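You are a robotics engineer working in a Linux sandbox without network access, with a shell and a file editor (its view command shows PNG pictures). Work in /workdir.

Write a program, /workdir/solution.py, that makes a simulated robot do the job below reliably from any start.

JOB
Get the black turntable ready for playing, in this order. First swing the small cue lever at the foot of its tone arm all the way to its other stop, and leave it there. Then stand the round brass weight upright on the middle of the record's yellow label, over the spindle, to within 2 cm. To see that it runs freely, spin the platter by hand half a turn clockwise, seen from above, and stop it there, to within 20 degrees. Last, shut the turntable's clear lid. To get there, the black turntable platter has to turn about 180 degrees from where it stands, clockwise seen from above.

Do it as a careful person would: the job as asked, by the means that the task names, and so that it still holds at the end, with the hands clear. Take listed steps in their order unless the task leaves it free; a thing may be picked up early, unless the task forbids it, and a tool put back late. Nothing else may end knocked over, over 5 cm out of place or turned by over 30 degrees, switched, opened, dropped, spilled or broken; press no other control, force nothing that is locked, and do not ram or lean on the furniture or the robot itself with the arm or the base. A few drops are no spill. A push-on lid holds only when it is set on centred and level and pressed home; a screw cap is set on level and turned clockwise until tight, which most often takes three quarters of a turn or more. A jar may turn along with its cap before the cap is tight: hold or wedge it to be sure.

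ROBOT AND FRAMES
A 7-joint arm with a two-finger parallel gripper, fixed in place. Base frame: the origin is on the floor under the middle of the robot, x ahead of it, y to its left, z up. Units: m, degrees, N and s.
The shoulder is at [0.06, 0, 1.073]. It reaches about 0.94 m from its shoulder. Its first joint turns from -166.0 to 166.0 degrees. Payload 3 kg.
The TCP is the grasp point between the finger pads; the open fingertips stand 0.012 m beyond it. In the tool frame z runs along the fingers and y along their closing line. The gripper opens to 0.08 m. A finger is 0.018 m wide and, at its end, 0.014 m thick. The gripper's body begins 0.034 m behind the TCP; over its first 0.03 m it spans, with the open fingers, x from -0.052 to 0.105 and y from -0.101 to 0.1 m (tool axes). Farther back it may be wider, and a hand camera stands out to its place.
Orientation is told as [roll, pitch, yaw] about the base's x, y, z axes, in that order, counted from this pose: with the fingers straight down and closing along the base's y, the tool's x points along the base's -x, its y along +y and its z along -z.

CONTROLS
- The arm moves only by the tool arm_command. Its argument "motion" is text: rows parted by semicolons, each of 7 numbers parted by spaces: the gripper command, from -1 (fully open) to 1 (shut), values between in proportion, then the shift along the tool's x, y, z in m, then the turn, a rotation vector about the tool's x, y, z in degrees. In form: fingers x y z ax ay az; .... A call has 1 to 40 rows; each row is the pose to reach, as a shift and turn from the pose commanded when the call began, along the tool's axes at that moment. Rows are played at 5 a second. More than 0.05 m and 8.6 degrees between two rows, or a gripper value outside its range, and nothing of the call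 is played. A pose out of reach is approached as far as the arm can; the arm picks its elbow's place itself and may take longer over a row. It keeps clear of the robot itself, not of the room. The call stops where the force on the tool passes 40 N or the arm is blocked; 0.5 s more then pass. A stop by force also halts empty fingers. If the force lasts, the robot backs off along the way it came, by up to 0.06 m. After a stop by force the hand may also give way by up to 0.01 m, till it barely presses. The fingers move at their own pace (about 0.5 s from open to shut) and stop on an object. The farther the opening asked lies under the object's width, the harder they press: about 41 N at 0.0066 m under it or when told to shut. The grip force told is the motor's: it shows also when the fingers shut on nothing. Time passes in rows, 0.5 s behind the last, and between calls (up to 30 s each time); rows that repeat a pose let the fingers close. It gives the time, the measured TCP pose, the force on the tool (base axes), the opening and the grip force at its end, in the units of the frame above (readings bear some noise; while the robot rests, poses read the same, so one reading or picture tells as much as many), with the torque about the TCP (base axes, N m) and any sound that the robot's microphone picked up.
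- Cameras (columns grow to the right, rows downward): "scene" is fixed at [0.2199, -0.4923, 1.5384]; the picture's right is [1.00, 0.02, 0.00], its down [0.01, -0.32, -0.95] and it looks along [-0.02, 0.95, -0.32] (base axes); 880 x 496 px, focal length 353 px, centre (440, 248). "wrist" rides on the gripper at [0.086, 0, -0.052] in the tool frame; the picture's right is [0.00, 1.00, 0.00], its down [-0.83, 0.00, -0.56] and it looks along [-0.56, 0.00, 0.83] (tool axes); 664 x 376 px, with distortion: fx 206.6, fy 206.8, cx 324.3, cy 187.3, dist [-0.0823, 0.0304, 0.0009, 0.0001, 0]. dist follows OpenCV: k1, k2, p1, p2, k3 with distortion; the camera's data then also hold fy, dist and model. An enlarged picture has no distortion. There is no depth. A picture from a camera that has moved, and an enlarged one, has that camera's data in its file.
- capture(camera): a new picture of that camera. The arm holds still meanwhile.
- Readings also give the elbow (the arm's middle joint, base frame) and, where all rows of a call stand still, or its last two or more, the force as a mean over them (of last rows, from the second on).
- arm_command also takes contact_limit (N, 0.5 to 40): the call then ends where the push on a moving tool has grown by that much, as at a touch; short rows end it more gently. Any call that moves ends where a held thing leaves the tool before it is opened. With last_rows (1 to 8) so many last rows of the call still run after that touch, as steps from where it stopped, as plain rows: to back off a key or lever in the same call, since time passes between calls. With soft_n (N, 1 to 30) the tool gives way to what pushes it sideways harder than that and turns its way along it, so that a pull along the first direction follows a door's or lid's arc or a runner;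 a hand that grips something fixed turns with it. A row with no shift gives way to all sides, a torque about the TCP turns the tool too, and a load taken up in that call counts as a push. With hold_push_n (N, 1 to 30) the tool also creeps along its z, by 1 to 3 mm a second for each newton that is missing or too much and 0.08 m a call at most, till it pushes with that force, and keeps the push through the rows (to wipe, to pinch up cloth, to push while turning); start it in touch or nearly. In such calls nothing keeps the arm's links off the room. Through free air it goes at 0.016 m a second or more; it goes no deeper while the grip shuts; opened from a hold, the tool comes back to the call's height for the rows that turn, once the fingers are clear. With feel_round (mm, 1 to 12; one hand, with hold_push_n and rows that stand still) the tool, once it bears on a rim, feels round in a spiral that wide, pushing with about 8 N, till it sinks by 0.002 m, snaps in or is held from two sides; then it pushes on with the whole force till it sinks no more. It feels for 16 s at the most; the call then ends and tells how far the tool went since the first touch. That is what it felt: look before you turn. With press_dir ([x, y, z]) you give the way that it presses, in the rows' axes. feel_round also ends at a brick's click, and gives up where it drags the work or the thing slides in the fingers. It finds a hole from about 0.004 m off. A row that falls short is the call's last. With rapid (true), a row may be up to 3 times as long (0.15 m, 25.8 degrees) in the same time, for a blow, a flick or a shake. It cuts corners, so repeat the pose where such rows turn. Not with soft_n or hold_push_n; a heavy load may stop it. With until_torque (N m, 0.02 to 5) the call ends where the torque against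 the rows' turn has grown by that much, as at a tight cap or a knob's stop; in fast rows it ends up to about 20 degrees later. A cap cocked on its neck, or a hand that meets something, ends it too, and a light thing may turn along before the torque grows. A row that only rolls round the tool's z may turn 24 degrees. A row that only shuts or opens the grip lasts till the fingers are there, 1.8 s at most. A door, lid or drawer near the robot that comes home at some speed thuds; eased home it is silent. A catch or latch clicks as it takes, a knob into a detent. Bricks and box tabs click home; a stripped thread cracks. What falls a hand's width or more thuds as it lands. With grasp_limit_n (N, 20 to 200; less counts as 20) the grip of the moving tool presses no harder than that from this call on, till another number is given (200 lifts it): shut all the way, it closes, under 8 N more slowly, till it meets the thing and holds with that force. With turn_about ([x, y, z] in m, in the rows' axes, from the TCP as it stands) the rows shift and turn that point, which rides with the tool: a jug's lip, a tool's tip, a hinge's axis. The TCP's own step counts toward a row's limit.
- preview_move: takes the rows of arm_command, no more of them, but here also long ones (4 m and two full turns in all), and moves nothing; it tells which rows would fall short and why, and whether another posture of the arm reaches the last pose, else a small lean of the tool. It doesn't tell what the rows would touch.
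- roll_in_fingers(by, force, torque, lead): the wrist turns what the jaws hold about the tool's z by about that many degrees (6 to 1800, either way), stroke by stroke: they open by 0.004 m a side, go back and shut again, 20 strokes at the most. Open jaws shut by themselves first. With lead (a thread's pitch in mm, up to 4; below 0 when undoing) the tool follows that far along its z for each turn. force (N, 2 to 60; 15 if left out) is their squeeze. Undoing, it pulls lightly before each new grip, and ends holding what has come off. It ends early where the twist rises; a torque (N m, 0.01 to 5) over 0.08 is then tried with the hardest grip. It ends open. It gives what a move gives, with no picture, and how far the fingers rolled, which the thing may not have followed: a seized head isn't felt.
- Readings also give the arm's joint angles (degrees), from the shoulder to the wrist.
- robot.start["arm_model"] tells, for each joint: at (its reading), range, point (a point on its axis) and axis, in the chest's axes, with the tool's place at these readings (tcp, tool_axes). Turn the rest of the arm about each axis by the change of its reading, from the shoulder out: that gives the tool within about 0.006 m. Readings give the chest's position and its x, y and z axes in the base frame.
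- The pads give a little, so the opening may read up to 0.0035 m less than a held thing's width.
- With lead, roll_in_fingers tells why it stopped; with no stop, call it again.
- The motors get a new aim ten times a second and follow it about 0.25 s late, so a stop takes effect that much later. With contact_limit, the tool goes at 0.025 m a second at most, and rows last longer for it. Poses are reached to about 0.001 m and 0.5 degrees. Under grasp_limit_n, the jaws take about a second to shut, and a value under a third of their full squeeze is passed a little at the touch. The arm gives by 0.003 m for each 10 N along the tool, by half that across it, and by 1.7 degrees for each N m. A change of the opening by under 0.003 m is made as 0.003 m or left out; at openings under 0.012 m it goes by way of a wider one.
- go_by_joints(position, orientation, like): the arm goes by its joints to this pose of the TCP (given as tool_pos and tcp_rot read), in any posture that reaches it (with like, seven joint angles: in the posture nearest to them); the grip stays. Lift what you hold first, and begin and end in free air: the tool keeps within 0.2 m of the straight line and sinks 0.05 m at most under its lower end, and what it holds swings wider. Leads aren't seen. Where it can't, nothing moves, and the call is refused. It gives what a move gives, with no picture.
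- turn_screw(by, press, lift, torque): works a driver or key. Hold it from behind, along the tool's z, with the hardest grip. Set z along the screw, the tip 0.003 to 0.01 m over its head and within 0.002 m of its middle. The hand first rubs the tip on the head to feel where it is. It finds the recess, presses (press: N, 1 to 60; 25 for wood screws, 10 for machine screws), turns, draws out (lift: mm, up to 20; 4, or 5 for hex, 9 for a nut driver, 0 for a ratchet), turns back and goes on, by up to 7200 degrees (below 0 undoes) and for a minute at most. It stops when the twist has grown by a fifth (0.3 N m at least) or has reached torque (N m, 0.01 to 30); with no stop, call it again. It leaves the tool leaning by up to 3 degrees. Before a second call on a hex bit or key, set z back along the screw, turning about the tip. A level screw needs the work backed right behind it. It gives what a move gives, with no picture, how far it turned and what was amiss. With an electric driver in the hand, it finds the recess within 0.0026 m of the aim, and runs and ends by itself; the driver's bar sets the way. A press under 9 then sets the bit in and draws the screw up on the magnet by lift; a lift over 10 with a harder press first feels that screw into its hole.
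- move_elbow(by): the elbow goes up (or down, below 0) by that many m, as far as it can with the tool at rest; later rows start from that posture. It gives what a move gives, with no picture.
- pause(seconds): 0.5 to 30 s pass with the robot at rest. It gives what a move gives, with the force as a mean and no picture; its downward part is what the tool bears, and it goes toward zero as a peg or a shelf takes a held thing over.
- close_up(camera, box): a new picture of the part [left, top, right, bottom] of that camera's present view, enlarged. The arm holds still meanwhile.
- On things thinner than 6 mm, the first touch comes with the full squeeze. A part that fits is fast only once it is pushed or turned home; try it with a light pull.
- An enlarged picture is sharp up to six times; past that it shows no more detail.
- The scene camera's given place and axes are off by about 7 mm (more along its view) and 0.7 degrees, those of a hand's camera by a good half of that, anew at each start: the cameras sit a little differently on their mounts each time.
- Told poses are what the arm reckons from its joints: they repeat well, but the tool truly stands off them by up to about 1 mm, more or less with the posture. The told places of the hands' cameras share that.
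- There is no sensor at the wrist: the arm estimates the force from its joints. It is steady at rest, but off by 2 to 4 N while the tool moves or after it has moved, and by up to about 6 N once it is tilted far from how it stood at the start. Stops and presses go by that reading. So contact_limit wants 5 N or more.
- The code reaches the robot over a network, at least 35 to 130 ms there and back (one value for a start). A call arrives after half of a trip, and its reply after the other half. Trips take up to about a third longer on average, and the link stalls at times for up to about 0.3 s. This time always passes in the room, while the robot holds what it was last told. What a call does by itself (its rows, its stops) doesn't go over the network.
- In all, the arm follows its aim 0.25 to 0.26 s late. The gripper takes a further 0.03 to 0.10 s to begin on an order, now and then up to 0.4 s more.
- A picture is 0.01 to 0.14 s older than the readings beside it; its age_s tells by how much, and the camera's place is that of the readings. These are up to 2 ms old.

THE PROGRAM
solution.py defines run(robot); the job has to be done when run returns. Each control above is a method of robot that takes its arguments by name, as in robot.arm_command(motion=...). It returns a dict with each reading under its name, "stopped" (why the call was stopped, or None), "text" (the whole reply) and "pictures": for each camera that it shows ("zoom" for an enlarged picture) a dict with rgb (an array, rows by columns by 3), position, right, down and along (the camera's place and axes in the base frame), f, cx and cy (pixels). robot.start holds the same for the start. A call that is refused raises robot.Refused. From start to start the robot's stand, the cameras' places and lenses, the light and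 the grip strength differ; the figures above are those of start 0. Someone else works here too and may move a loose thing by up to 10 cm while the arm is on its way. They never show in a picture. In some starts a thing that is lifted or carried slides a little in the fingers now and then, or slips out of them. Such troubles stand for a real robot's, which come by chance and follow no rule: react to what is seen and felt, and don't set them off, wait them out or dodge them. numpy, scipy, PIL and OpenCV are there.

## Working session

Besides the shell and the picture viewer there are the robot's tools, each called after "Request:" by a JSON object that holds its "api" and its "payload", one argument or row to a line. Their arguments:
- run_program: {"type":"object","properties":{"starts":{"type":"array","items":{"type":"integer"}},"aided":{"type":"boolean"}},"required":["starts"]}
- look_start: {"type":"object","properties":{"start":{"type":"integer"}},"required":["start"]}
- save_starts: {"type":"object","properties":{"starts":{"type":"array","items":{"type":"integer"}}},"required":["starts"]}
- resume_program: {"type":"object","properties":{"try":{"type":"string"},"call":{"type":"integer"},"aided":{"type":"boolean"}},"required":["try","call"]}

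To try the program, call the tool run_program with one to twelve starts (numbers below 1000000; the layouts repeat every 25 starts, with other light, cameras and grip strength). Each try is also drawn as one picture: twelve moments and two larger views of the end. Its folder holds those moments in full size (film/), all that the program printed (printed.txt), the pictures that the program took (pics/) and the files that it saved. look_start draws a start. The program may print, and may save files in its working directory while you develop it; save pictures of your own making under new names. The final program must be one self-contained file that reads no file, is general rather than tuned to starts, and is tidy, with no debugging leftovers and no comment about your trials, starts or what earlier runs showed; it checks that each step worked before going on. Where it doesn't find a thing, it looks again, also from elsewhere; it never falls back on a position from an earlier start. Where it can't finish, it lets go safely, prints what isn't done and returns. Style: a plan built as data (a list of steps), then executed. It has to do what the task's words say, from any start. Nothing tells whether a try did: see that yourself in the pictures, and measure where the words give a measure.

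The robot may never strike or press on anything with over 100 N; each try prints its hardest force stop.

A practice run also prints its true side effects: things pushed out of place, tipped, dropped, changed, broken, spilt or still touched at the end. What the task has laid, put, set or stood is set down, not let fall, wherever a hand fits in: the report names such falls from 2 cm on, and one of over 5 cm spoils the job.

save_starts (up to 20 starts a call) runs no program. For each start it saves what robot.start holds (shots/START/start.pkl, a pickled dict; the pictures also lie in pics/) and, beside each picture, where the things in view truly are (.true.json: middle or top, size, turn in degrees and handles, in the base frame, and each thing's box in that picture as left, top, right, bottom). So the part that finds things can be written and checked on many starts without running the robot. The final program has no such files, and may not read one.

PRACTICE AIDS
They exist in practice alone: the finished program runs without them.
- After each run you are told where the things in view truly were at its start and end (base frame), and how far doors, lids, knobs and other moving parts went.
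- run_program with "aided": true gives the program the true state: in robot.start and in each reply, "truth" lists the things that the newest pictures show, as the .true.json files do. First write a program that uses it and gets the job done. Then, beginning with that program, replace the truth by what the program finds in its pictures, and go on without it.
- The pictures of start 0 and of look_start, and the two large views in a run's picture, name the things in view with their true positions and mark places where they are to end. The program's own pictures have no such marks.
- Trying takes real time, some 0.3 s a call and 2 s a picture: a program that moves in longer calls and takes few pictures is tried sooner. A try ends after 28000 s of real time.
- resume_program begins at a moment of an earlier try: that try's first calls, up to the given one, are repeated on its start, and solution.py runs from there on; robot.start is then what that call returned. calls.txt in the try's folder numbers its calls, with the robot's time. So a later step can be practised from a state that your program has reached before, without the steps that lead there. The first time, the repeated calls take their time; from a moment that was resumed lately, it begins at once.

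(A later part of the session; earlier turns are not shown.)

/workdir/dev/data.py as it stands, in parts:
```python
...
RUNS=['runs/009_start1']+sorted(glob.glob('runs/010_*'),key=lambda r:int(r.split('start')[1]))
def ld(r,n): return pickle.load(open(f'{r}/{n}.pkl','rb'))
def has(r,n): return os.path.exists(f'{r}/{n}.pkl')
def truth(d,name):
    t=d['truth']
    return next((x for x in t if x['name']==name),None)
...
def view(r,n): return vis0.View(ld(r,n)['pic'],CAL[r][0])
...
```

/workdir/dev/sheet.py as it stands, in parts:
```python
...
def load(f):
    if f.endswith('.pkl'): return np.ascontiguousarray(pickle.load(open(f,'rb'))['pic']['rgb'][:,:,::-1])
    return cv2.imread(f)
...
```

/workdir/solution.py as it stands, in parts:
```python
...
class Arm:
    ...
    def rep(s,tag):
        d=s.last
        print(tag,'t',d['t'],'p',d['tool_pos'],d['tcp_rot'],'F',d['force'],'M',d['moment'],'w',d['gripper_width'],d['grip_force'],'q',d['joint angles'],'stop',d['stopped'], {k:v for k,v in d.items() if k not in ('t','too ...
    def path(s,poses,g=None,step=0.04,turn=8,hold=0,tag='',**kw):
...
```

View /tmp/a.png

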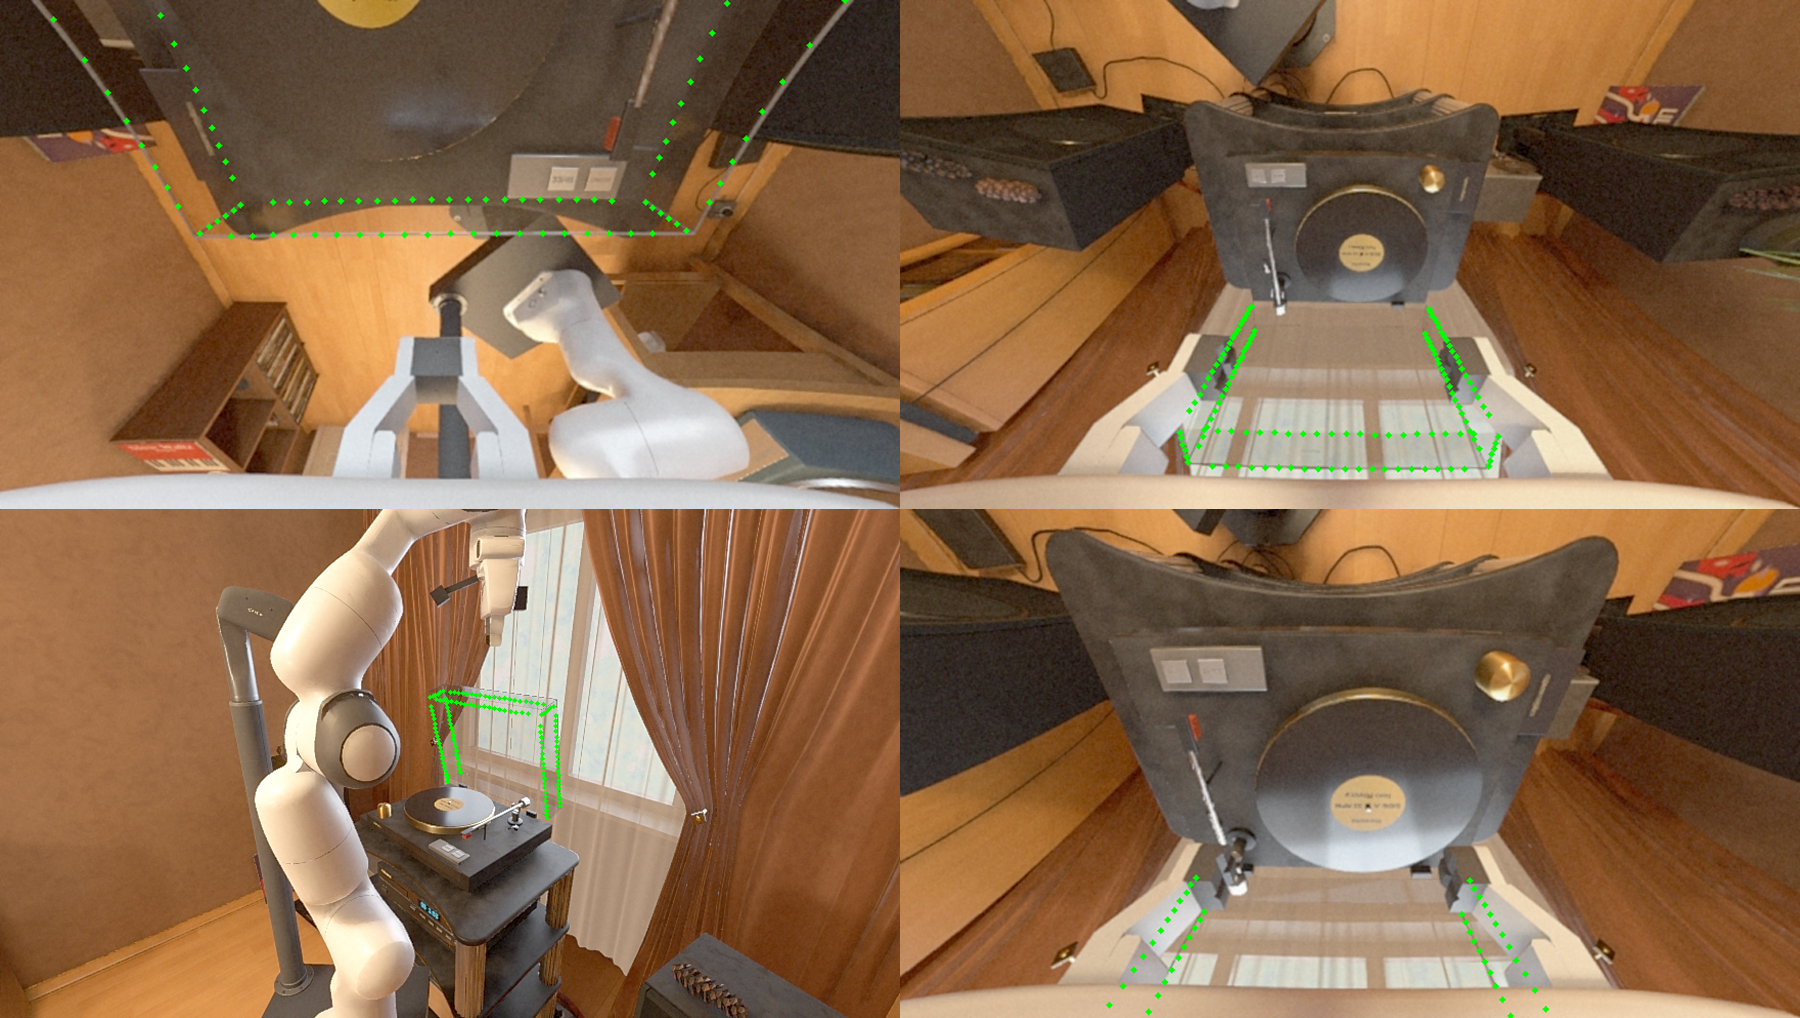

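```bash
cd /workdir
python - <<'E'
import pickle,numpy as np
a=pickle.load(open('runs/010_start0/v1.pkl','rb'))['pic']; b=pickle.load(open('runs/010_start0/v1k.pkl','rb'))['pic']
for p in (a,b): print({k:(np.round(v,3) if k!='rgb' and not isinstance(v,str) and v is not None else getattr(v,'shape',v)) for k,v in p.items()})
E
cat > dev/p1.py <<'E'
"""Gets the turntable ready: cue lever over, weight on the spindle, half a turn, lid shut.

The work is done in the turntable's own frame, which is found with the cameras. Its origin is
the middle of the record's label; x runs to the deck's right, y to its back and z up.
Lengths are in m, angles in degrees.
"""
from collections import namedtuple
from functools import cached_property

import cv2
import numpy as np
from scipy.optimize import least_squares
from scipy.spatial.transform import Rotation

RIGHT, BACK, UP = np.eye(3)

# The turntable's build, in its own frame.
LABEL_RADIUS = 0.05
PLATTER_RADIUS = 0.152
RIM_MIDDLE = -0.011
SPINDLE_TOP = 0.010
DECK_TOP = -0.030
DECK_CORNERS = np.array([[-0.19, -0.212], [0.29, 0.186]])
KEY_PLATE_MIDDLE = np.array([0.1795, -0.175, -0.018])
KEY_PLATE_HALF = np.array([0.0595, 0.023, 0.0])
LEVER_PIVOT = np.array([0.230, 0.068, -0.016])
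LEVER_DOWN, LEVER_UP = 8.0, 58.0
LID_HINGE = np.array([0.0, 0.182, -0.014])
LID_SIDES = (-0.183, 0.281)
LID_DEPTH = 0.386
LID_RIM, LID_TOP = -0.016, 0.061
LID_OPEN = 75.0
WEIGHT_RADIUS, WEIGHT_TOP_RADIUS, WEIGHT_HEIGHT = 0.0214, 0.020, 0.0373


class Trouble(Exception):
    """Something was not as it should be, so the present attempt is broken off."""


# ------------------------------------------------------------------------------- geometry

def unit(vectors):
    return vectors / np.linalg.norm(vectors, axis=-1, keepdims=True)


def dot(a, b):
    return np.sum(a * b, axis=-1, keepdims=True)


def turn(axis, angle):
    return Rotation.from_rotvec(np.multiply(axis, angle), degrees=True).as_matrix()


def polar(radius, bearing, z=0.0):
    radius, bearing, z = np.broadcast_arrays(radius, np.radians(bearing), z)
    return np.stack([radius * np.cos(bearing), radius * np.sin(bearing), z], axis=-1)


def bearing_of(point):
    return np.degrees(np.arctan2(point[1], point[0]))


def radius_of(points):
    return np.hypot(points[..., 0], points[..., 1])


def at_height(point, z):
    return np.array([point[0], point[1], z])


def circle(radius, count=72):
    return polar(radius, np.linspace(0, 360, count, endpoint=False))


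def grid(*axes):
    return np.stack(np.meshgrid(*axes), axis=-1).reshape(-1, len(axes))


def raised(angle):
    """The direction that points to the deck's front and is raised by the angle."""
    angle = np.radians(angle)[..., None]
    return np.sin(angle) * UP - np.cos(angle) * BACK


def lid_point(x, depth, height, opening):
    """A point that rides with the lid, told from the hinge as it is with the lid shut."""
    return LID_HINGE + x * RIGHT + depth * raised(opening) + height * raised(opening + 90.0)


class Frame(namedtuple("Frame", "origin axes")):
    """A level frame, told in the robot's base frame."""

    def local(self, point):
        return (np.asarray(point) - self.origin) @ self.axes

    def moved(self, origin=(0, 0, 0), heading=0.0):
        return Frame(self.origin + self.axes @ origin, self.axes @ turn(UP, heading))


BASE = Frame(np.zeros(3), np.eye(3))


# ------------------------------------------------------------------------------- outlines
# An outline is a pair of arrays: points on a thing's visible edges, and the edges' directions
# there. Leading axes hold alternative poses, so that many can be scored at once.

def join(*outlines):
    return [np.concatenate(parts, axis=-2) for parts in zip(*outlines)]


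def line(start, end, count):
    start, end = start[..., None, :], end[..., None, :]
    points = start + np.linspace(0.08, 0.92, count)[:, None] * (end - start)
    return points, np.broadcast_to(unit(end - start), points.shape)


def cylinder(eye, foot, axis, length, radius, top_radius=None, count=8):
    """Outlines of a cylinder's two flanks, its foot and its top, as seen from the eye."""
    foot, axis = np.broadcast_arrays(foot, axis)
    eye_height = dot(eye - foot, axis)
    outward = eye - foot - eye_height * axis
    near = unit(outward)
    side = np.cross(axis, near)
    flank = np.arccos(np.minimum(radius / dot(outward, near), 1))

    def rim(height, size, facing, count):
        angles = np.where(facing, np.pi, flank) * np.linspace(-1, 1, count + 2)[1:-1]
        cos, sin = np.cos(angles)[..., None], np.sin(angles)[..., None]
        a, b = near[..., None, :], side[..., None, :]
        return (foot + height * axis)[..., None, :] + size * (cos * a + sin * b), cos * b - sin * a

    feet = [foot + radius * (np.cos(flank) * near + s * np.sin(flank) * side) for s in (-1, 1)]
    return (join(*[line(point, point + length * axis, count) for point in feet]),
            rim(0.0, radius, eye_height < 0, count),
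            rim(length, top_radius or radius, eye_height > length, 3 * count))


def weight_outline(eye, foot, axis, count=10):
    return join(*cylinder(eye, foot, axis, WEIGHT_HEIGHT, WEIGHT_RADIUS, WEIGHT_TOP_RADIUS, count))


def lever_outline(eye, pivot, angle):
    axis = raised(angle)
    post = cylinder(eye, pivot - 0.014 * UP, UP, 0.012, 0.006, count=5)
    rod = cylinder(eye, pivot + 0.004 * axis, axis, 0.020, 0.0012)
    handle = cylinder(eye, pivot + 0.027 * axis, axis, 0.012, 0.004, count=6)
    return join(*post, rod[0], *handle)


def key_plate_corners(heading, margin=0.0):
    signs = np.array([[-1, -1, 0], [1, -1, 0], [1, 1, 0], [-1, 1, 0]])
    corners = KEY_PLATE_MIDDLE + signs * (KEY_PLATE_HALF + margin)
    bearings = np.array([bearing_of(corner) for corner in corners])
    return polar(radius_of(corners), np.add.outer(heading, bearings), corners[:, 2])


def box_outline(corners, count):
    return join(*[line(corners[..., k - 1, :], corners[..., k, :], count) for k in range(4)])


def lid_outline(opening):
    edges = []
    for height in (LID_RIM, LID_TOP):
        back, front = [[lid_point(x, depth, height, opening) for x in LID_SIDES]
                       for depth in (0.0, LID_DEPTH)]
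        edges += [line(*front, 30), line(back[0], front[0], 20), line(back[1], front[1], 20)]
    return join(*edges)


# ------------------------------------------------------------------------------- seeing

class View:
    """A picture with its camera, told in a frame.

    The mount is the camera's true shift and turn against its told place, in its own axes.
    """

    def __init__(self, picture, frame=BASE, mount=np.zeros(6)):
        self.picture = picture
        told = frame.axes.T @ np.column_stack([picture[k] for k in ("right", "down", "along")])
        self.eye = frame.local(picture["position"]) + told @ mount[:3]
        self.axes = told @ Rotation.from_rotvec(mount[3:]).as_matrix()
        self.focal = np.array([picture["f"], picture.get("fy", picture["f"])])
        self.centre = np.array([picture["cx"], picture["cy"]])
        self.dist = picture.get("dist")

    @cached_property
    def rgb(self):
        return np.asarray(self.picture["rgb"], np.float32)

    @cached_property
    def yellow(self):
        return cv2.GaussianBlur(self.rgb[..., 1] - self.rgb[..., 2], (0, 0), 0.9)

    def project(self, points):
        local = (points - self.eye) @ self.axes
        depth = np.maximum(local[..., 2], 1e-3)
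        x, y = local[..., 0] / depth, local[..., 1] / depth
        if self.dist is not None:
            k1, k2, p1, p2, k3 = self.dist
            r = x * x + y * y
            scale = 1 + r * (k1 + r * (k2 + r * k3)) + 2 * (p1 * y + p2 * x)
            x, y = x * scale + p2 * r, y * scale + p1 * r
        return np.stack([x, y], axis=-1) * self.focal + self.centre

    def rays(self, pixels):
        slopes = (np.reshape(pixels, (-1, 2)) - self.centre) / self.focal
        if self.dist is not None:
            slopes = cv2.undistortPoints(slopes[:, None], np.eye(3), np.array(self.dist))[:, 0]
        return np.column_stack([slopes, np.ones(len(slopes))]) @ self.axes.T

    def onto(self, pixels, z):
        """Where the pixels' rays meet the level plane at height z."""
        rays = self.rays(pixels)
        return self.eye + rays * (z - self.eye[2]) / rays[:, 2:]

    def sample(self, image, points):
        """The image's values where the points are seen; NaN outside the picture."""
        pixels = np.clip(self.project(points), -9, 9999).astype(np.float32).reshape(-1, 2)
        table = np.pad(pixels, ((0, -len(pixels) % 1000), (0, 0))).reshape(-1, 1000, 2)
        values = cv2.remap(image, table, None, cv2.INTER_LINEAR, borderValue=(np.nan,) * 4)
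        values = values.reshape(-1, *image.shape[2:])[:len(pixels)]
        return values.reshape(*points.shape[:-1], *image.shape[2:])

    def edge_scores(self, outline, slack):
        """How well the picture's edges run along each pose of an outline, within the slack."""
        points, directions = outline
        blur = slack * self.focal[0] / np.median(dot(points - self.eye, self.axes[:, 2]))
        smooth = cv2.GaussianBlur(np.log(self.rgb + 20), (0, 0), max(0.8, 0.4 * blur))
        gy, gx = np.gradient(smooth, axis=(0, 1))
        energy = np.dstack([(gx * gx).sum(2), (gx * gy).sum(2), (gy * gy).sum(2)])
        energy /= np.median(energy[..., 0] + energy[..., 2]) + 1e-9
        energy = cv2.GaussianBlur(energy, (0, 0), max(0.5, blur))
        xx, xy, yy = np.moveaxis(self.sample(energy, points), -1, 0)
        seen = unit(self.project(points + 1e-4 * directions) - self.project(points) + 1e-9)
        tx, ty = seen[..., 0], seen[..., 1]
        along = np.abs(xx * tx * tx + 2 * xy * tx * ty + yy * ty * ty)
        across = np.abs(xx + yy - along)
        return np.nan_to_num(np.log((np.sqrt(across) + 2) / (np.sqrt(along) + 2))).mean(-1)

    def fit(self, outline_of, guess, span, step, slack, rounds=3):
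        """The parameters within the span of the guess whose outline fits best, and its score."""
        best, step = np.array(guess, float), np.array(step, float)
        reach = np.ceil(np.divide(span, step))
        for _ in range(rounds):
            tries = best + step * grid(*[np.arange(-n, n + 1) for n in reach])
            scores = self.edge_scores(outline_of(tries), slack)
            best = tries[scores.argmax()]
            step, slack, reach = step / 2, slack / 2, np.minimum(reach, 2)
        return best, scores.max()


def find_label(view):
    """The middle of a round yellow label on a plain record, or None."""
    found = []
    for level in (15, 22, 30, 40, 55, 70):
        mask = (view.yellow > level).astype(np.uint8)
        for contour in cv2.findContours(mask, cv2.RETR_LIST, cv2.CHAIN_APPROX_NONE)[0]:
            if cv2.contourArea(contour) < max(60, 0.85 * cv2.contourArea(cv2.convexHull(contour))):
                continue
            rays = view.rays(contour)
            if rays[:, 2].max() > -0.1:
                continue
            rim = rays[:, :2] / -rays[:, 2:]
            terms = np.column_stack([2 * rim, np.ones(len(rim))])
            middle = np.linalg.lstsq(terms, (rim ** 2).sum(1), rcond=None)[0][:2]
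            radii = np.linalg.norm(rim - middle, axis=1)
            centre = view.eye + np.append(middle, -1) * LABEL_RADIUS / radii.mean()
            inside = np.nanmedian(view.sample(view.yellow, centre + circle(0.75 * LABEL_RADIUS)))
            record = view.sample(view.yellow, centre + circle([[0.07], [0.10], [0.13]]))
            plain, ragged = np.mean(record < 0.3 * inside), radii.std() / radii.mean()
            if inside > level and plain > 0.7 and ragged < 0.08:
                found.append((plain - 3 * ragged - abs(level / inside - 0.5), centre))
    return max(found, key=lambda entry: entry[0])[1] if found else None


def find_heading(view):
    """Which way the deck faces, told by the light key plate on its dark top; or None."""
    headings = np.arange(-180.0, 180.0)
    inner, outer = [view.sample(view.rgb.min(2), box_outline(corners, 12)[0]) + 5 for corners in
                    (key_plate_corners(headings, -0.009), key_plate_corners(headings, 0.009))]
    contrast = np.nan_to_num(np.percentile(inner, 20, axis=1) / np.percentile(outer, 80, axis=1))
    near = headings[contrast.argmax()] + np.arange(-8, 9)
    shares = np.maximum(np.interp(near, headings, contrast, period=360) - 1, 0)
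    return np.average(near, weights=shares) if contrast.max() > 1.3 else None


def refine_heading(view):
    (heading,), score = view.fit(lambda p: box_outline(key_plate_corners(p[:, 0]), 20),
                                 [0], span=[5], step=[0.25], slack=0.002, rounds=2)
    if score < 0.25:
        raise Trouble("the key plate was not seen clearly")
    return heading


def label_edge(view):
    """Pixels on the edge of the label, which lies near the frame's origin."""
    centre, outward = np.zeros(3), circle(1.0, 120)
    for reach in (0.02, 0.008, 0.003):
        radii = LABEL_RADIUS + np.linspace(-reach, reach, 81)
        profiles = view.sample(view.yellow, centre + radii[:, None] * outward[:, None])
        fall = np.nan_to_num(profiles[:, :-4] - profiles[:, 4:])
        pixels = view.project(centre + radii[fall.argmax(1) + 2, None] * outward)
        edge = view.onto(pixels, centre[2])[:, :2]
        ring = least_squares(lambda p: radius_of(edge - p[:2]) - p[2], [*centre[:2], LABEL_RADIUS],
                             loss="cauchy", f_scale=reach / 10)
        centre = view.eye + (at_height(ring.x, centre[2]) - view.eye) * LABEL_RADIUS / ring.x[2]
    on_ring = np.abs(ring.fun) < 0.0005
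    if on_ring.mean() < 0.5:
        raise Trouble("the label's edge was not seen clearly")
    return pixels[on_ring]


def calibrate(shots, frame):
    """The wrist camera's mount and the label's middle that explain the label's edge in all shots.

    Each shot may be off by a small shift of its own, since the arm's told poses are not exact.
    """
    def misfit(p):
        mount, centre, shifts = p[:6], p[6:9], p[9:].reshape(-1, 3)
        parts = [mount[:3] / 0.003, mount[3:] / np.radians(0.4), shifts.ravel() / 0.0004]
        for (picture, pixels), middle in zip(shots, centre + shifts):
            edge = View(picture, frame, mount).onto(pixels, middle[2])
            parts.append((radius_of(edge - middle) - LABEL_RADIUS) / 0.0003)
        return np.concatenate(parts)

    best = least_squares(misfit, np.zeros(9 + 3 * len(shots)), x_scale=1e-3).x
    if np.abs(best[9:]).max() > 0.002:
        raise Trouble("the views of the label do not agree")
    return best[:6], best[6:9]


def label_print(view, weight=None):
    """The label's lettering by radius and degree; NaN where the weight hides it."""
    shade = np.log(view.rgb[..., 0] + 20)
    if weight is not None:
        points = weight_outline(view.eye, *weight)[0]
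        middle = points.mean(0)
        hidden = view.project(middle + 1.08 * (points - middle)).astype(np.int32)
        cv2.fillConvexPoly(shade, cv2.convexHull(hidden), np.nan)
    shade = view.sample(cv2.GaussianBlur(shade, (0, 0), 1.5),
                        circle(np.arange(0.023, 0.047, 0.0005)[:, None], 360))
    return np.clip(np.nanmedian(shade) - shade - 0.1, 0, 0.4)


def clockwise_turn(before, after, about):
    """How far the lettering has turned, looked for within a quarter turn of the given angle."""
    def likeness(angle):
        turned = np.roll(before, -angle, axis=1)
        both = np.isfinite(turned + after)
        return np.nan_to_num(np.corrcoef(turned[both], after[both])[0, 1])

    angle = max(range(round(about) - 89, round(about) + 90), key=likeness)
    if likeness(angle) < 0.45:
        raise Trouble("the label's lettering was not recognised")
    return angle


def find_lever(view):
    """The cue lever's pivot and how far it is raised."""
    best, score = view.fit(lambda p: lever_outline(view.eye, LEVER_PIVOT + p * [1, 1, 0], p[:, 2]),
                           [0, 0, (LEVER_DOWN + LEVER_UP) / 2], span=[0.005, 0.005, 32],
                           step=[0.001, 0.001, 2], slack=0.0006)
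    if score < 0.3:
        raise Trouble("the cue lever was not seen clearly")
    return LEVER_PIVOT + best * [1, 1, 0], best[2]


def spot_weight(view):
    """The likeliest place of the weight's foot, on the deck or on the record."""
    feet = grid(*[np.arange(low, high, 0.003) for low, high in DECK_CORNERS.T], [DECK_TOP])
    feet[radius_of(feet) < PLATTER_RADIUS, 2] = 0.0
    warmth = cv2.GaussianBlur(view.rgb[..., 0] - view.rgb[..., 2], (0, 0), 2)
    tops = np.nan_to_num(view.sample(warmth, feet + 0.8 * WEIGHT_HEIGHT * UP))
    feet = feet[tops >= np.percentile(tops, 70)]
    return feet[view.edge_scores(weight_outline(view.eye, feet, UP, 6), 0.0015).argmax()]


def find_weight(view, near):
    """The foot and the axis of the weight that stands or leans near a place, or None."""
    def pose(p):
        return p[..., :3], unit(UP + p[..., [3, 4, 4]] * [1, 1, 0])

    def outline_of(p):
        return weight_outline(view.eye, *pose(p))

    best, score = view.fit(outline_of, [*near, 0, 0], span=[0.009, 0.009, 0, 0, 0],
                           step=[0.001] * 5, slack=0.001)
    return (pose(best), score)


def find_held_weight(view, place, axes, depth):
    """The foot and the axis of the weight between the pads, where it may have slid or swung."""
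    def pose(p):
        axis = np.sin(p[..., 2:]) * axes[:, 0] - np.cos(p[..., 2:]) * axes[:, 2]
        return place + p[..., :1] * axes[:, 0] - p[..., 1:2] * axis, axis

    best, score = view.fit(lambda p: weight_outline(view.eye, *pose(p)), [0, depth + 0.005, 0],
                           span=[0.009, 0.012, 0.3], step=[0.001, 0.001, 0.05], slack=0.0008)
    return pose(best), score, best


def find_lid_opening(view):
    openings = np.arange(0.0, LID_OPEN + 5)
    return openings[view.edge_scores(lid_outline(openings), 0.002).argmax()]
E
cat > dev/t6.py <<'E'
from data import *
import time,p1 as S
from p1 import Frame,View,BASE,Trouble
def fr(r): return BASE.moved(CAL[r][1],-45.)
def vw(r,n): return View(ld(r,n)['pic'],fr(r),CAL[r][0])
what=sys.argv[1:]
if 'label' in what:
    for s in range(30):
        d=pickle.load(open(f'shots/{s}/start.pkl','rb')); t=np.array([x for x in json.load(open(f'shots/{s}/pics/000_scene.true.json'))['things'] if 'top' in x][0]['top'])
        o=[]
        for k in ('wrist','scene'):
            c=S.find_label(View(d['pictures'][k])); o.append(None if c is None else int(np.linalg.norm(c-t)*1e3))
            if k=='wrist' and c is not None:
                h=S.find_heading(View(d['pictures'][k],BASE.moved(c))); o.append(h and round(h,1))
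        print(s,o,end=' | ')
    print()
    for r in RUNS:
        o=[]
        for n in ('v0','v1'):
            p=ld(r,n)['pic']; c=S.find_label(View(p))
            if c is None: o.append(None); continue
            f=BASE.moved(c); h=S.find_heading(View(p,f)); o.append(h and round(h,1))
        f=f.moved(heading=h); shots=[]
        for n in ('v1z','c0z','c1z','c2z','c3z'):
            p=ld(r,n)['pic']; shots.append((p,S.label_edge(View(p,f))))
        m,c=S.calibrate(shots,f); f=f.moved(c); h2=S.refine_heading(View(ld(r,'v1k')['pic'],f,m))
        print(r[-7:],o,[len(x) for _,x in shots],(f.origin-CAL[r][1])*1e3,(m-CAL[r][0])*1e3,'heading %.2f'%(h+h2))
if 'lever' in what:
    for r in RUNS:
        o=[]
        for n in ('l0z','l1z','l2z','l3z'):
            w=vw(r,n)
            b,s=w.fit(lambda p: S.lever_outline(w.eye, S.LEVER_PIVOT + p * [1, 1, 0], p[:, 2]),[0,0,33],span=[0.005,0.005,32],step=[0.001,0.001,2],slack=0.0006)
            o.append('%4.1f %4.1f %4.1f s%.2f'%(b[0]*1e3,b[1]*1e3,b[2],s))
        print(r[-7:],' | '.join(o))
if 'weight' in what:
    for r in RUNS:
        o=[]
        for n in ('v1','w0','w1_0','w2_1','h1_0','r0','r2'):
            if not has(r,n): continue
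            t=truth(ld(r,n),'brass weight')
            if t is None or (n=='h1_0' and t['centre'][2]>1): continue
            t=fr(r).local(t['centre'])-[0,0,0.02]; t0=time.time(); c=S.spot_weight(vw(r,n)); o.append('%s %.0f'%(n,np.linalg.norm((c-t)[:2])*1e3))
        for n in ('w1z_0','w1z_1','r0z','r3z'):
            if not has(r,n): continue
            t=fr(r).local(truth(ld(r,n),'brass weight')['centre'])-[0,0,0.02]; (c,ax),s=S.find_weight(vw(r,n),np.r_[t[:2]+[0.004,-0.003],0 if n[0]=='r' else -0.03]); o.append('%s %s s%.2f'%(n,np.round((c-t)[:2]*1e3,1),s))
        print(r[-7:],' '.join(o))
if 'turn' in what:
    for r in RUNS:
        ref=S.label_print(vw(r,'c0z')); o=[]
        for k in range(4):
            n='r%dz'%k; t=truth(ld(r,n),'black turntable platter')['now']; a=S.label_print(vw(r,n),(np.zeros(3),Z))
            def like(ang):
                q=np.roll(ref,-ang,axis=1); b=np.isfinite(q+a); return np.corrcoef(q[b],a[b])[0,1]
            L=np.array([like(x) for x in range(-20,340)]); i=L.argmax(); o.append('%6.1f %3d %.2f (%.2f)'%(t,i-20,L[i],L[np.abs(np.arange(360)-i)>15].max()))
        print(r[-7:],' | '.join(o))
if 'lid' in what:
    for r in RUNS: print(r[-7:],S.find_lid_opening(vw(r,'v0')),S.find_lid_opening(vw(r,'end')),end=' | ')
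E
time python dev/t6.py label lever weight turn lid
```

```text
{'position': array([0.049, 0.423, 1.272]), 'right': array([-0.708,  0.706,  0.001]), 'down': array([0.583, 0.584, 0.565]), 'along': array([ 0.398,  0.401, -0.825]), 'f': np.float64(206.6), 'cx': np.float64(324.3), 'cy': np.float64(187.3), 'fy': np.float64(206.8), 'dist': array([-0.082,  0.03 ,  0.001,  0.   ,  0.   ]), 'model': 'radial', 'age_s': np.float64(0.129), 'rgb': (376, 664, 3)}
{'position': array([0.049, 0.423, 1.272]), 'right': array([-0.708,  0.706,  0.001]), 'down': array([0.583, 0.584, 0.565]), 'along': array([ 0.399,  0.401, -0.825]), 'f': np.float64(848.4), 'cx': np.float64(786.7), 'cy': np.float64(489.1), 'age_s': np.float64(0.116), 'rgb': (377, 664, 3)}
0 [6, np.float64(-45.2), 23] | 1 [1, np.float64(-45.7), 54] | 2 [7, np.float64(-44.4), 31] | 3 [10, np.float64(-44.6), 32] | 4 [None, 14] | 5 [8, np.float64(-45.0), 36] | 6 [3, np.float64(-44.4), 30] | 7 [14, np.float64(-45.4), 11] | 8 [12, np.float64(-44.3), 22] | 9 [6, np.float64(-45.1), 78] | 10 [1, np.float64(-45.6), 40] | 11 [None, 9] | 12 [15, np.float64(-44.9), 40] | 13 [17, np.float64(-45.8), 23] | 14 [6, np.float64(-45.3), 24] | 15 [11, np.float64(-45.1), 81] | 16 [7, np.float64(-45.5), 20] | 17 [7, np.float64(-45.4), 41] | 18 [2, np.float64(-45.0), 61] | 19 [11, np.float64(-45.0), 20] | 20 [10, np.float64(-44.9), 36] | 21 [None, 36] | 22 [11, np.float64(-44.4), 5] | 23 [14, np.float64(-45.6), 55] | 24 [11, np.float64(-45.3), 46] | 25 [5, np.float64(-45.0), 17] | 26 [13, np.float64(-44.8), 58] | 27 [12, np.float64(-45.3), 25] | 28 [12, np.float64(-45.8), 37] | 29 [11, np.float64(-44.7), 14] | 
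_start1 [np.float64(-46.0), np.float64(-45.7)] [120, 120, 120, 120, 120] [-0.01  0.01 -0.02] [-0.08 -0.01  0.05  0.01  0.29 -0.28] heading -44.91
_start0 [np.float64(-45.4), np.float64(-45.8)] [120, 120, 120, 120, 119] [-0.04  0.03 -0.04] [-0.04  0.06  0.01  0.32  0.25 -0.34] heading -45.14
_start2 [np.float64(-44.9), np.float64(-44.9)] [120, 120, 120, 120, 120] [ 0.   -0.01 -0.03] [-0.01 -0.06  0.04 -0.17  0.02  0.04] heading -45.02
_start3 [np.float64(-44.6), np.float64(-44.3)] [120, 120, 120, 120, 119] [-0.  0. -0.] [ 0.03 -0.06 -0.02 -0.2  -0.09 -0.09] heading -44.97
_start4 [None, np.float64(-45.2)] [120, 120, 120, 120, 120] [-0.01  0.    0.05] [ 0.06 -0.02 -0.01 -0.2  -0.18 -0.25] heading -45.16
_start5 [np.float64(-45.0), np.float64(-44.9)] [120, 120, 120, 120, 119] [ 0.01 -0.    0.01] [ 0.01  0.07 -0.02  0.25 -0.06  0.34] heading -45.29
_start6 [np.float64(-44.5), np.float64(-44.4)] [120, 120, 120, 120, 120] [-0.05  0.   -0.02] [-0.05  0.02  0.07  0.14  0.22 -0.78] heading -45.02
_start7 [np.float64(-45.6), np.float64(-45.2)] [120, 120, 120, 120, 120] [-0.01 -0.   -0.  ] [-0.05 -0.07  0.04 -0.25  0.21 -0.07] heading -45.19
_start8 [np.float64(-44.7), np.float64(-44.8)] [120, 120, 120, 120, 118] [-0.03  0.02  0.  ] [ 0.05 -0.07  0.01 -0.31 -0.2  -1.72] heading -45.06
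_start9 [np.float64(-45.0), np.float64(-45.0)] [120, 120, 120, 120, 120] [ 0.03 -0.01  0.02] [ 0.04  0.05 -0.01  0.17 -0.25  0.18] heading -45.14
start10 [np.float64(-45.4), np.float64(-45.6)] [120, 120, 120, 120, 120] [ 0.   -0.01  0.03] [ 0.03  0.06 -0.02  0.17 -0.12 -0.02] heading -45.12
start11 [None, np.float64(-45.0)] [120, 120, 120, 120, 120] [-0.04 -0.01 -0.03] [-0.13 -0.14  0.14 -0.46  0.5  -0.56] heading -45.12
start12 [np.float64(-44.9), np.float64(-45.0)] [120, 120, 120, 120, 120] [-0.03 -0.   -0.03] [-0.03 -0.    0.08  0.09  0.13 -0.52] heading -45.46
_start1  0.0 -0.5  8.5 s0.95 | -0.2 -1.0  8.5 s1.04 |  0.2 -1.0 59.5 s0.96 |  0.5 -1.0 60.0 s0.95
_start0 -0.8  0.0  7.5 s0.68 |  0.0 -0.2  8.5 s0.83 |  0.0  0.0 59.5 s0.81 |  0.2  0.0 59.5 s0.77
_start2  0.5 -0.5  8.5 s0.96 |  0.2  0.2  7.5 s1.10 |  0.5  0.0 59.5 s1.03 |  0.5 -0.5 60.0 s0.97
_start3 -0.2 -0.2  8.5 s0.82 |  0.0  0.2  8.0 s0.92 |  0.0  0.0 60.0 s0.89 |  0.2 -0.2 60.0 s0.80
_start4  0.2 -0.8  8.5 s0.97 |  0.0  0.2  8.0 s1.08 |  0.0  0.0 59.5 s1.09 |  0.5 -0.5 60.0 s0.98
_start5  0.0 -0.5  8.5 s0.85 |  0.0 -0.2  8.5 s0.96 |  0.0  0.2 59.5 s1.05 |  0.2 -0.2 60.0 s0.84
_start6 -0.2 -0.5  9.0 s0.77 |  0.0  0.0  8.0 s0.89 |  0.5 -0.2 60.0 s0.96 |  0.5 -0.2 60.0 s0.79
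_start7  0.2 -0.2  8.5 s0.74 |  0.0  0.0  9.0 s0.88 |  0.0  0.2 59.5 s0.80 |  0.2 -0.2 60.0 s0.71
_start8  0.0 -1.0  9.0 s0.59 |  0.0 -0.2  8.5 s0.71 |  0.8 -1.0 59.5 s0.78 |  1.0 -1.0 60.0 s0.61
_start9  0.2 -0.5  9.0 s0.81 |  0.0  0.0  8.0 s0.87 |  0.2 -0.5 59.5 s0.91 |  0.8 -0.5 60.0 s0.78
start10  0.0 -0.2  8.0 s0.85 |  0.0 -0.5  8.5 s0.95 |  0.5 -0.8 60.0 s0.88 |  0.2 -0.2 60.0 s0.87
start11 -0.5 -0.5  9.0 s0.88 | -0.8  0.2  8.0 s1.00 |  0.0 -0.8 60.5 s0.99 | -0.2 -0.2 60.0 s0.85
start12 -0.8 -0.5  9.5 s0.67 |  0.2  0.0  8.5 s0.84 |  0.5  0.5 60.0 s0.87 |  0.5  0.0 60.0 s0.80
_start1 v1 3 w0 3 w1_0 3 r0 4 r2 2 w1z_0 [ 0.8 -2. ] s1.34 r0z [ 0.3 -1.5] s1.68 r3z [-0.2 -1.3] s1.69
_start0 v1 2 w0 2 w1_0 1 r0 1 r2 2 w1z_0 [0.3 0.8] s1.09 r0z [0.2 0.2] s1.36 r3z [0.  0.5] s1.40
_start2 v1 3 w0 3 w1_0 18 w2_1 2 r0 2 r2 107 w1z_0 [ 0.5 -1.8] s1.66 w1z_1 [ 0.8 -1.3] s1.51 r0z [ 0.7 -0.3] s0.50 r3z [-0.3 -9.3] s0.34
_start3 v1 2 w0 2 w1_0 2 w2_1 1 h1_0 1 r0 3 r2 1 w1z_0 [ 0.  -0.5] s1.20 w1z_1 [-0.3  0.3] s1.25 r0z [-0.3 -0.7] s1.46 r3z [-0.5 -0.5] s1.55
_start4 v1 2 w0 2 w1_0 2 r0 3 r2 2 w1z_0 [ 0.  -0.8] s1.41 r0z [-0.  -0.5] s1.63 r3z [ 0. -0.] s1.66
_start5 v1 2 w0 2 w1_0 1 r0 2 r2 2 w1z_0 [0.5 0.8] s1.15 r0z [1.2 0.7] s1.51 r3z [0.7 0.8] s1.53
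_start6 v1 3 w0 3 w1_0 1 r0 3 r2 1 w1z_0 [0.8 0.8] s1.06 r0z [ 1.2 -0. ] s1.46 r3z [ 0.8 -0.2] s1.50
_start7 v1 3 w0 3 w1_0 1 w2_1 1 r0 3 r2 3 w1z_0 [0.  0.3] s0.96 w1z_1 [1.  0.5] s1.03 r0z [0.8 0.7] s1.27 r3z [1.3 1. ] s1.28
_start8 v1 3 w0 3 w1_0 0 r0 2 r2 3 w1z_0 [0.5 0.3] s0.84 r0z [0.8 0.5] s1.20 r3z [0.5 0.7] s1.24
_start9 v1 3 w0 3 w1_0 1 r0 2 r2 1 w1z_0 [ 0.3 -0.5] s1.12 r0z [-0.2 -0.2] s1.47 r3z [ 0.  -0.2] s1.51
start10 v1 2 w0 2 w1_0 2 r0 1 r2 2 w1z_0 [-0.8 -0.8] s1.16 r0z [-1.2  0.2] s1.45 r3z [-0.5  0. ] s1.48
start11 v1 1 w0 1 w1_0 3 w2_1 3 r0 2 r2 1 w1z_0 [-0.8 -0.5] s1.31 w1z_1 [-0.5 -0.8] s1.30 r0z [-0.5  0. ] s1.50 r3z [-0.5 -0.2] s1.54
start12 v1 2 w0 2 w1_0 1 r0 0 r2 1 w1z_0 [-0.3  1.3] s1.12 r0z [0.8 1.5] s1.43 r3z [-0.2  0.5] s1.50
_start1    0.8   1 0.95 (0.17) |   61.8  62 0.96 (0.24) |  122.1 122 0.93 (0.22) |  183.3 183 0.92 (0.18)
_start0    0.0   0 0.94 (0.18) |   60.2  60 0.97 (0.21) |  120.3 120 0.93 (0.19) |  180.9 181 0.90 (0.18)
_start2  -17.1 -16 0.35 (0.31) |   43.6  43 0.37 (0.24) |  103.5 104 0.46 (0.25) |  164.0 165 0.83 (0.19)
_start3    0.1   0 0.93 (0.18) |   61.2  60 0.88 (0.20) |  121.9 121 0.87 (0.18) |  181.1 180 0.82 (0.17)
_start4   -0.5  -1 0.91 (0.19) |   59.1  60 0.92 (0.26) |  119.2 119 0.91 (0.22) |  179.3 179 0.92 (0.18)
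_start5   -0.0   0 0.89 (0.19) |   60.5  60 0.93 (0.23) |  121.2 121 0.97 (0.21) |  180.4 180 0.94 (0.18)
_start6   -0.0   0 0.96 (0.19) |   59.7  59 0.93 (0.20) |  120.3 119 0.83 (0.19) |  180.6 180 0.87 (0.19)
_start7    0.5   1 0.90 (0.17) |   61.1  61 0.93 (0.25) |  121.4 120 0.80 (0.21) |  181.1 181 0.89 (0.18)
_start8   -0.7  -1 0.96 (0.18) |   59.5  59 0.95 (0.26) |  119.3 119 0.96 (0.21) |  180.1 180 0.91 (0.20)
_start9   -0.6  -1 0.95 (0.17) |   59.5  59 0.94 (0.20) |  119.9 120 0.95 (0.19) |  179.4 179 0.93 (0.18)
start10    0.4   0 0.94 (0.19) |   60.9  60 0.90 (0.23) |  121.7 121 0.92 (0.21) |  182.2 182 0.92 (0.18)
start11    0.2   0 0.96 (0.20) |   55.7  55 0.95 (0.27) |  116.1 116 0.94 (0.24) |  176.5 176 0.90 (0.21)
start12    0.5   0 0.92 (0.22) |   60.5  60 0.88 (0.22) |  120.9 121 0.75 (0.21) |  180.5 181 0.72 (0.18)
_start1 75.0 0.0 | _start0 75.0 0.0 | _start2 75.0 0.0 | _start3 74.0 0.0 | _start4 75.0 0.0 | _start5 75.0 0.0 | _start6 75.0 0.0 | _start7 77.0 0.0 | _start8 75.0 0.0 | _start9 75.0 0.0 | start10 75.0 0.0 | start11 75.0 0.0 | start12 74.0 0.0 | 
real	0m23.496s
user	0m22.628s
sys	0m2.685s
```

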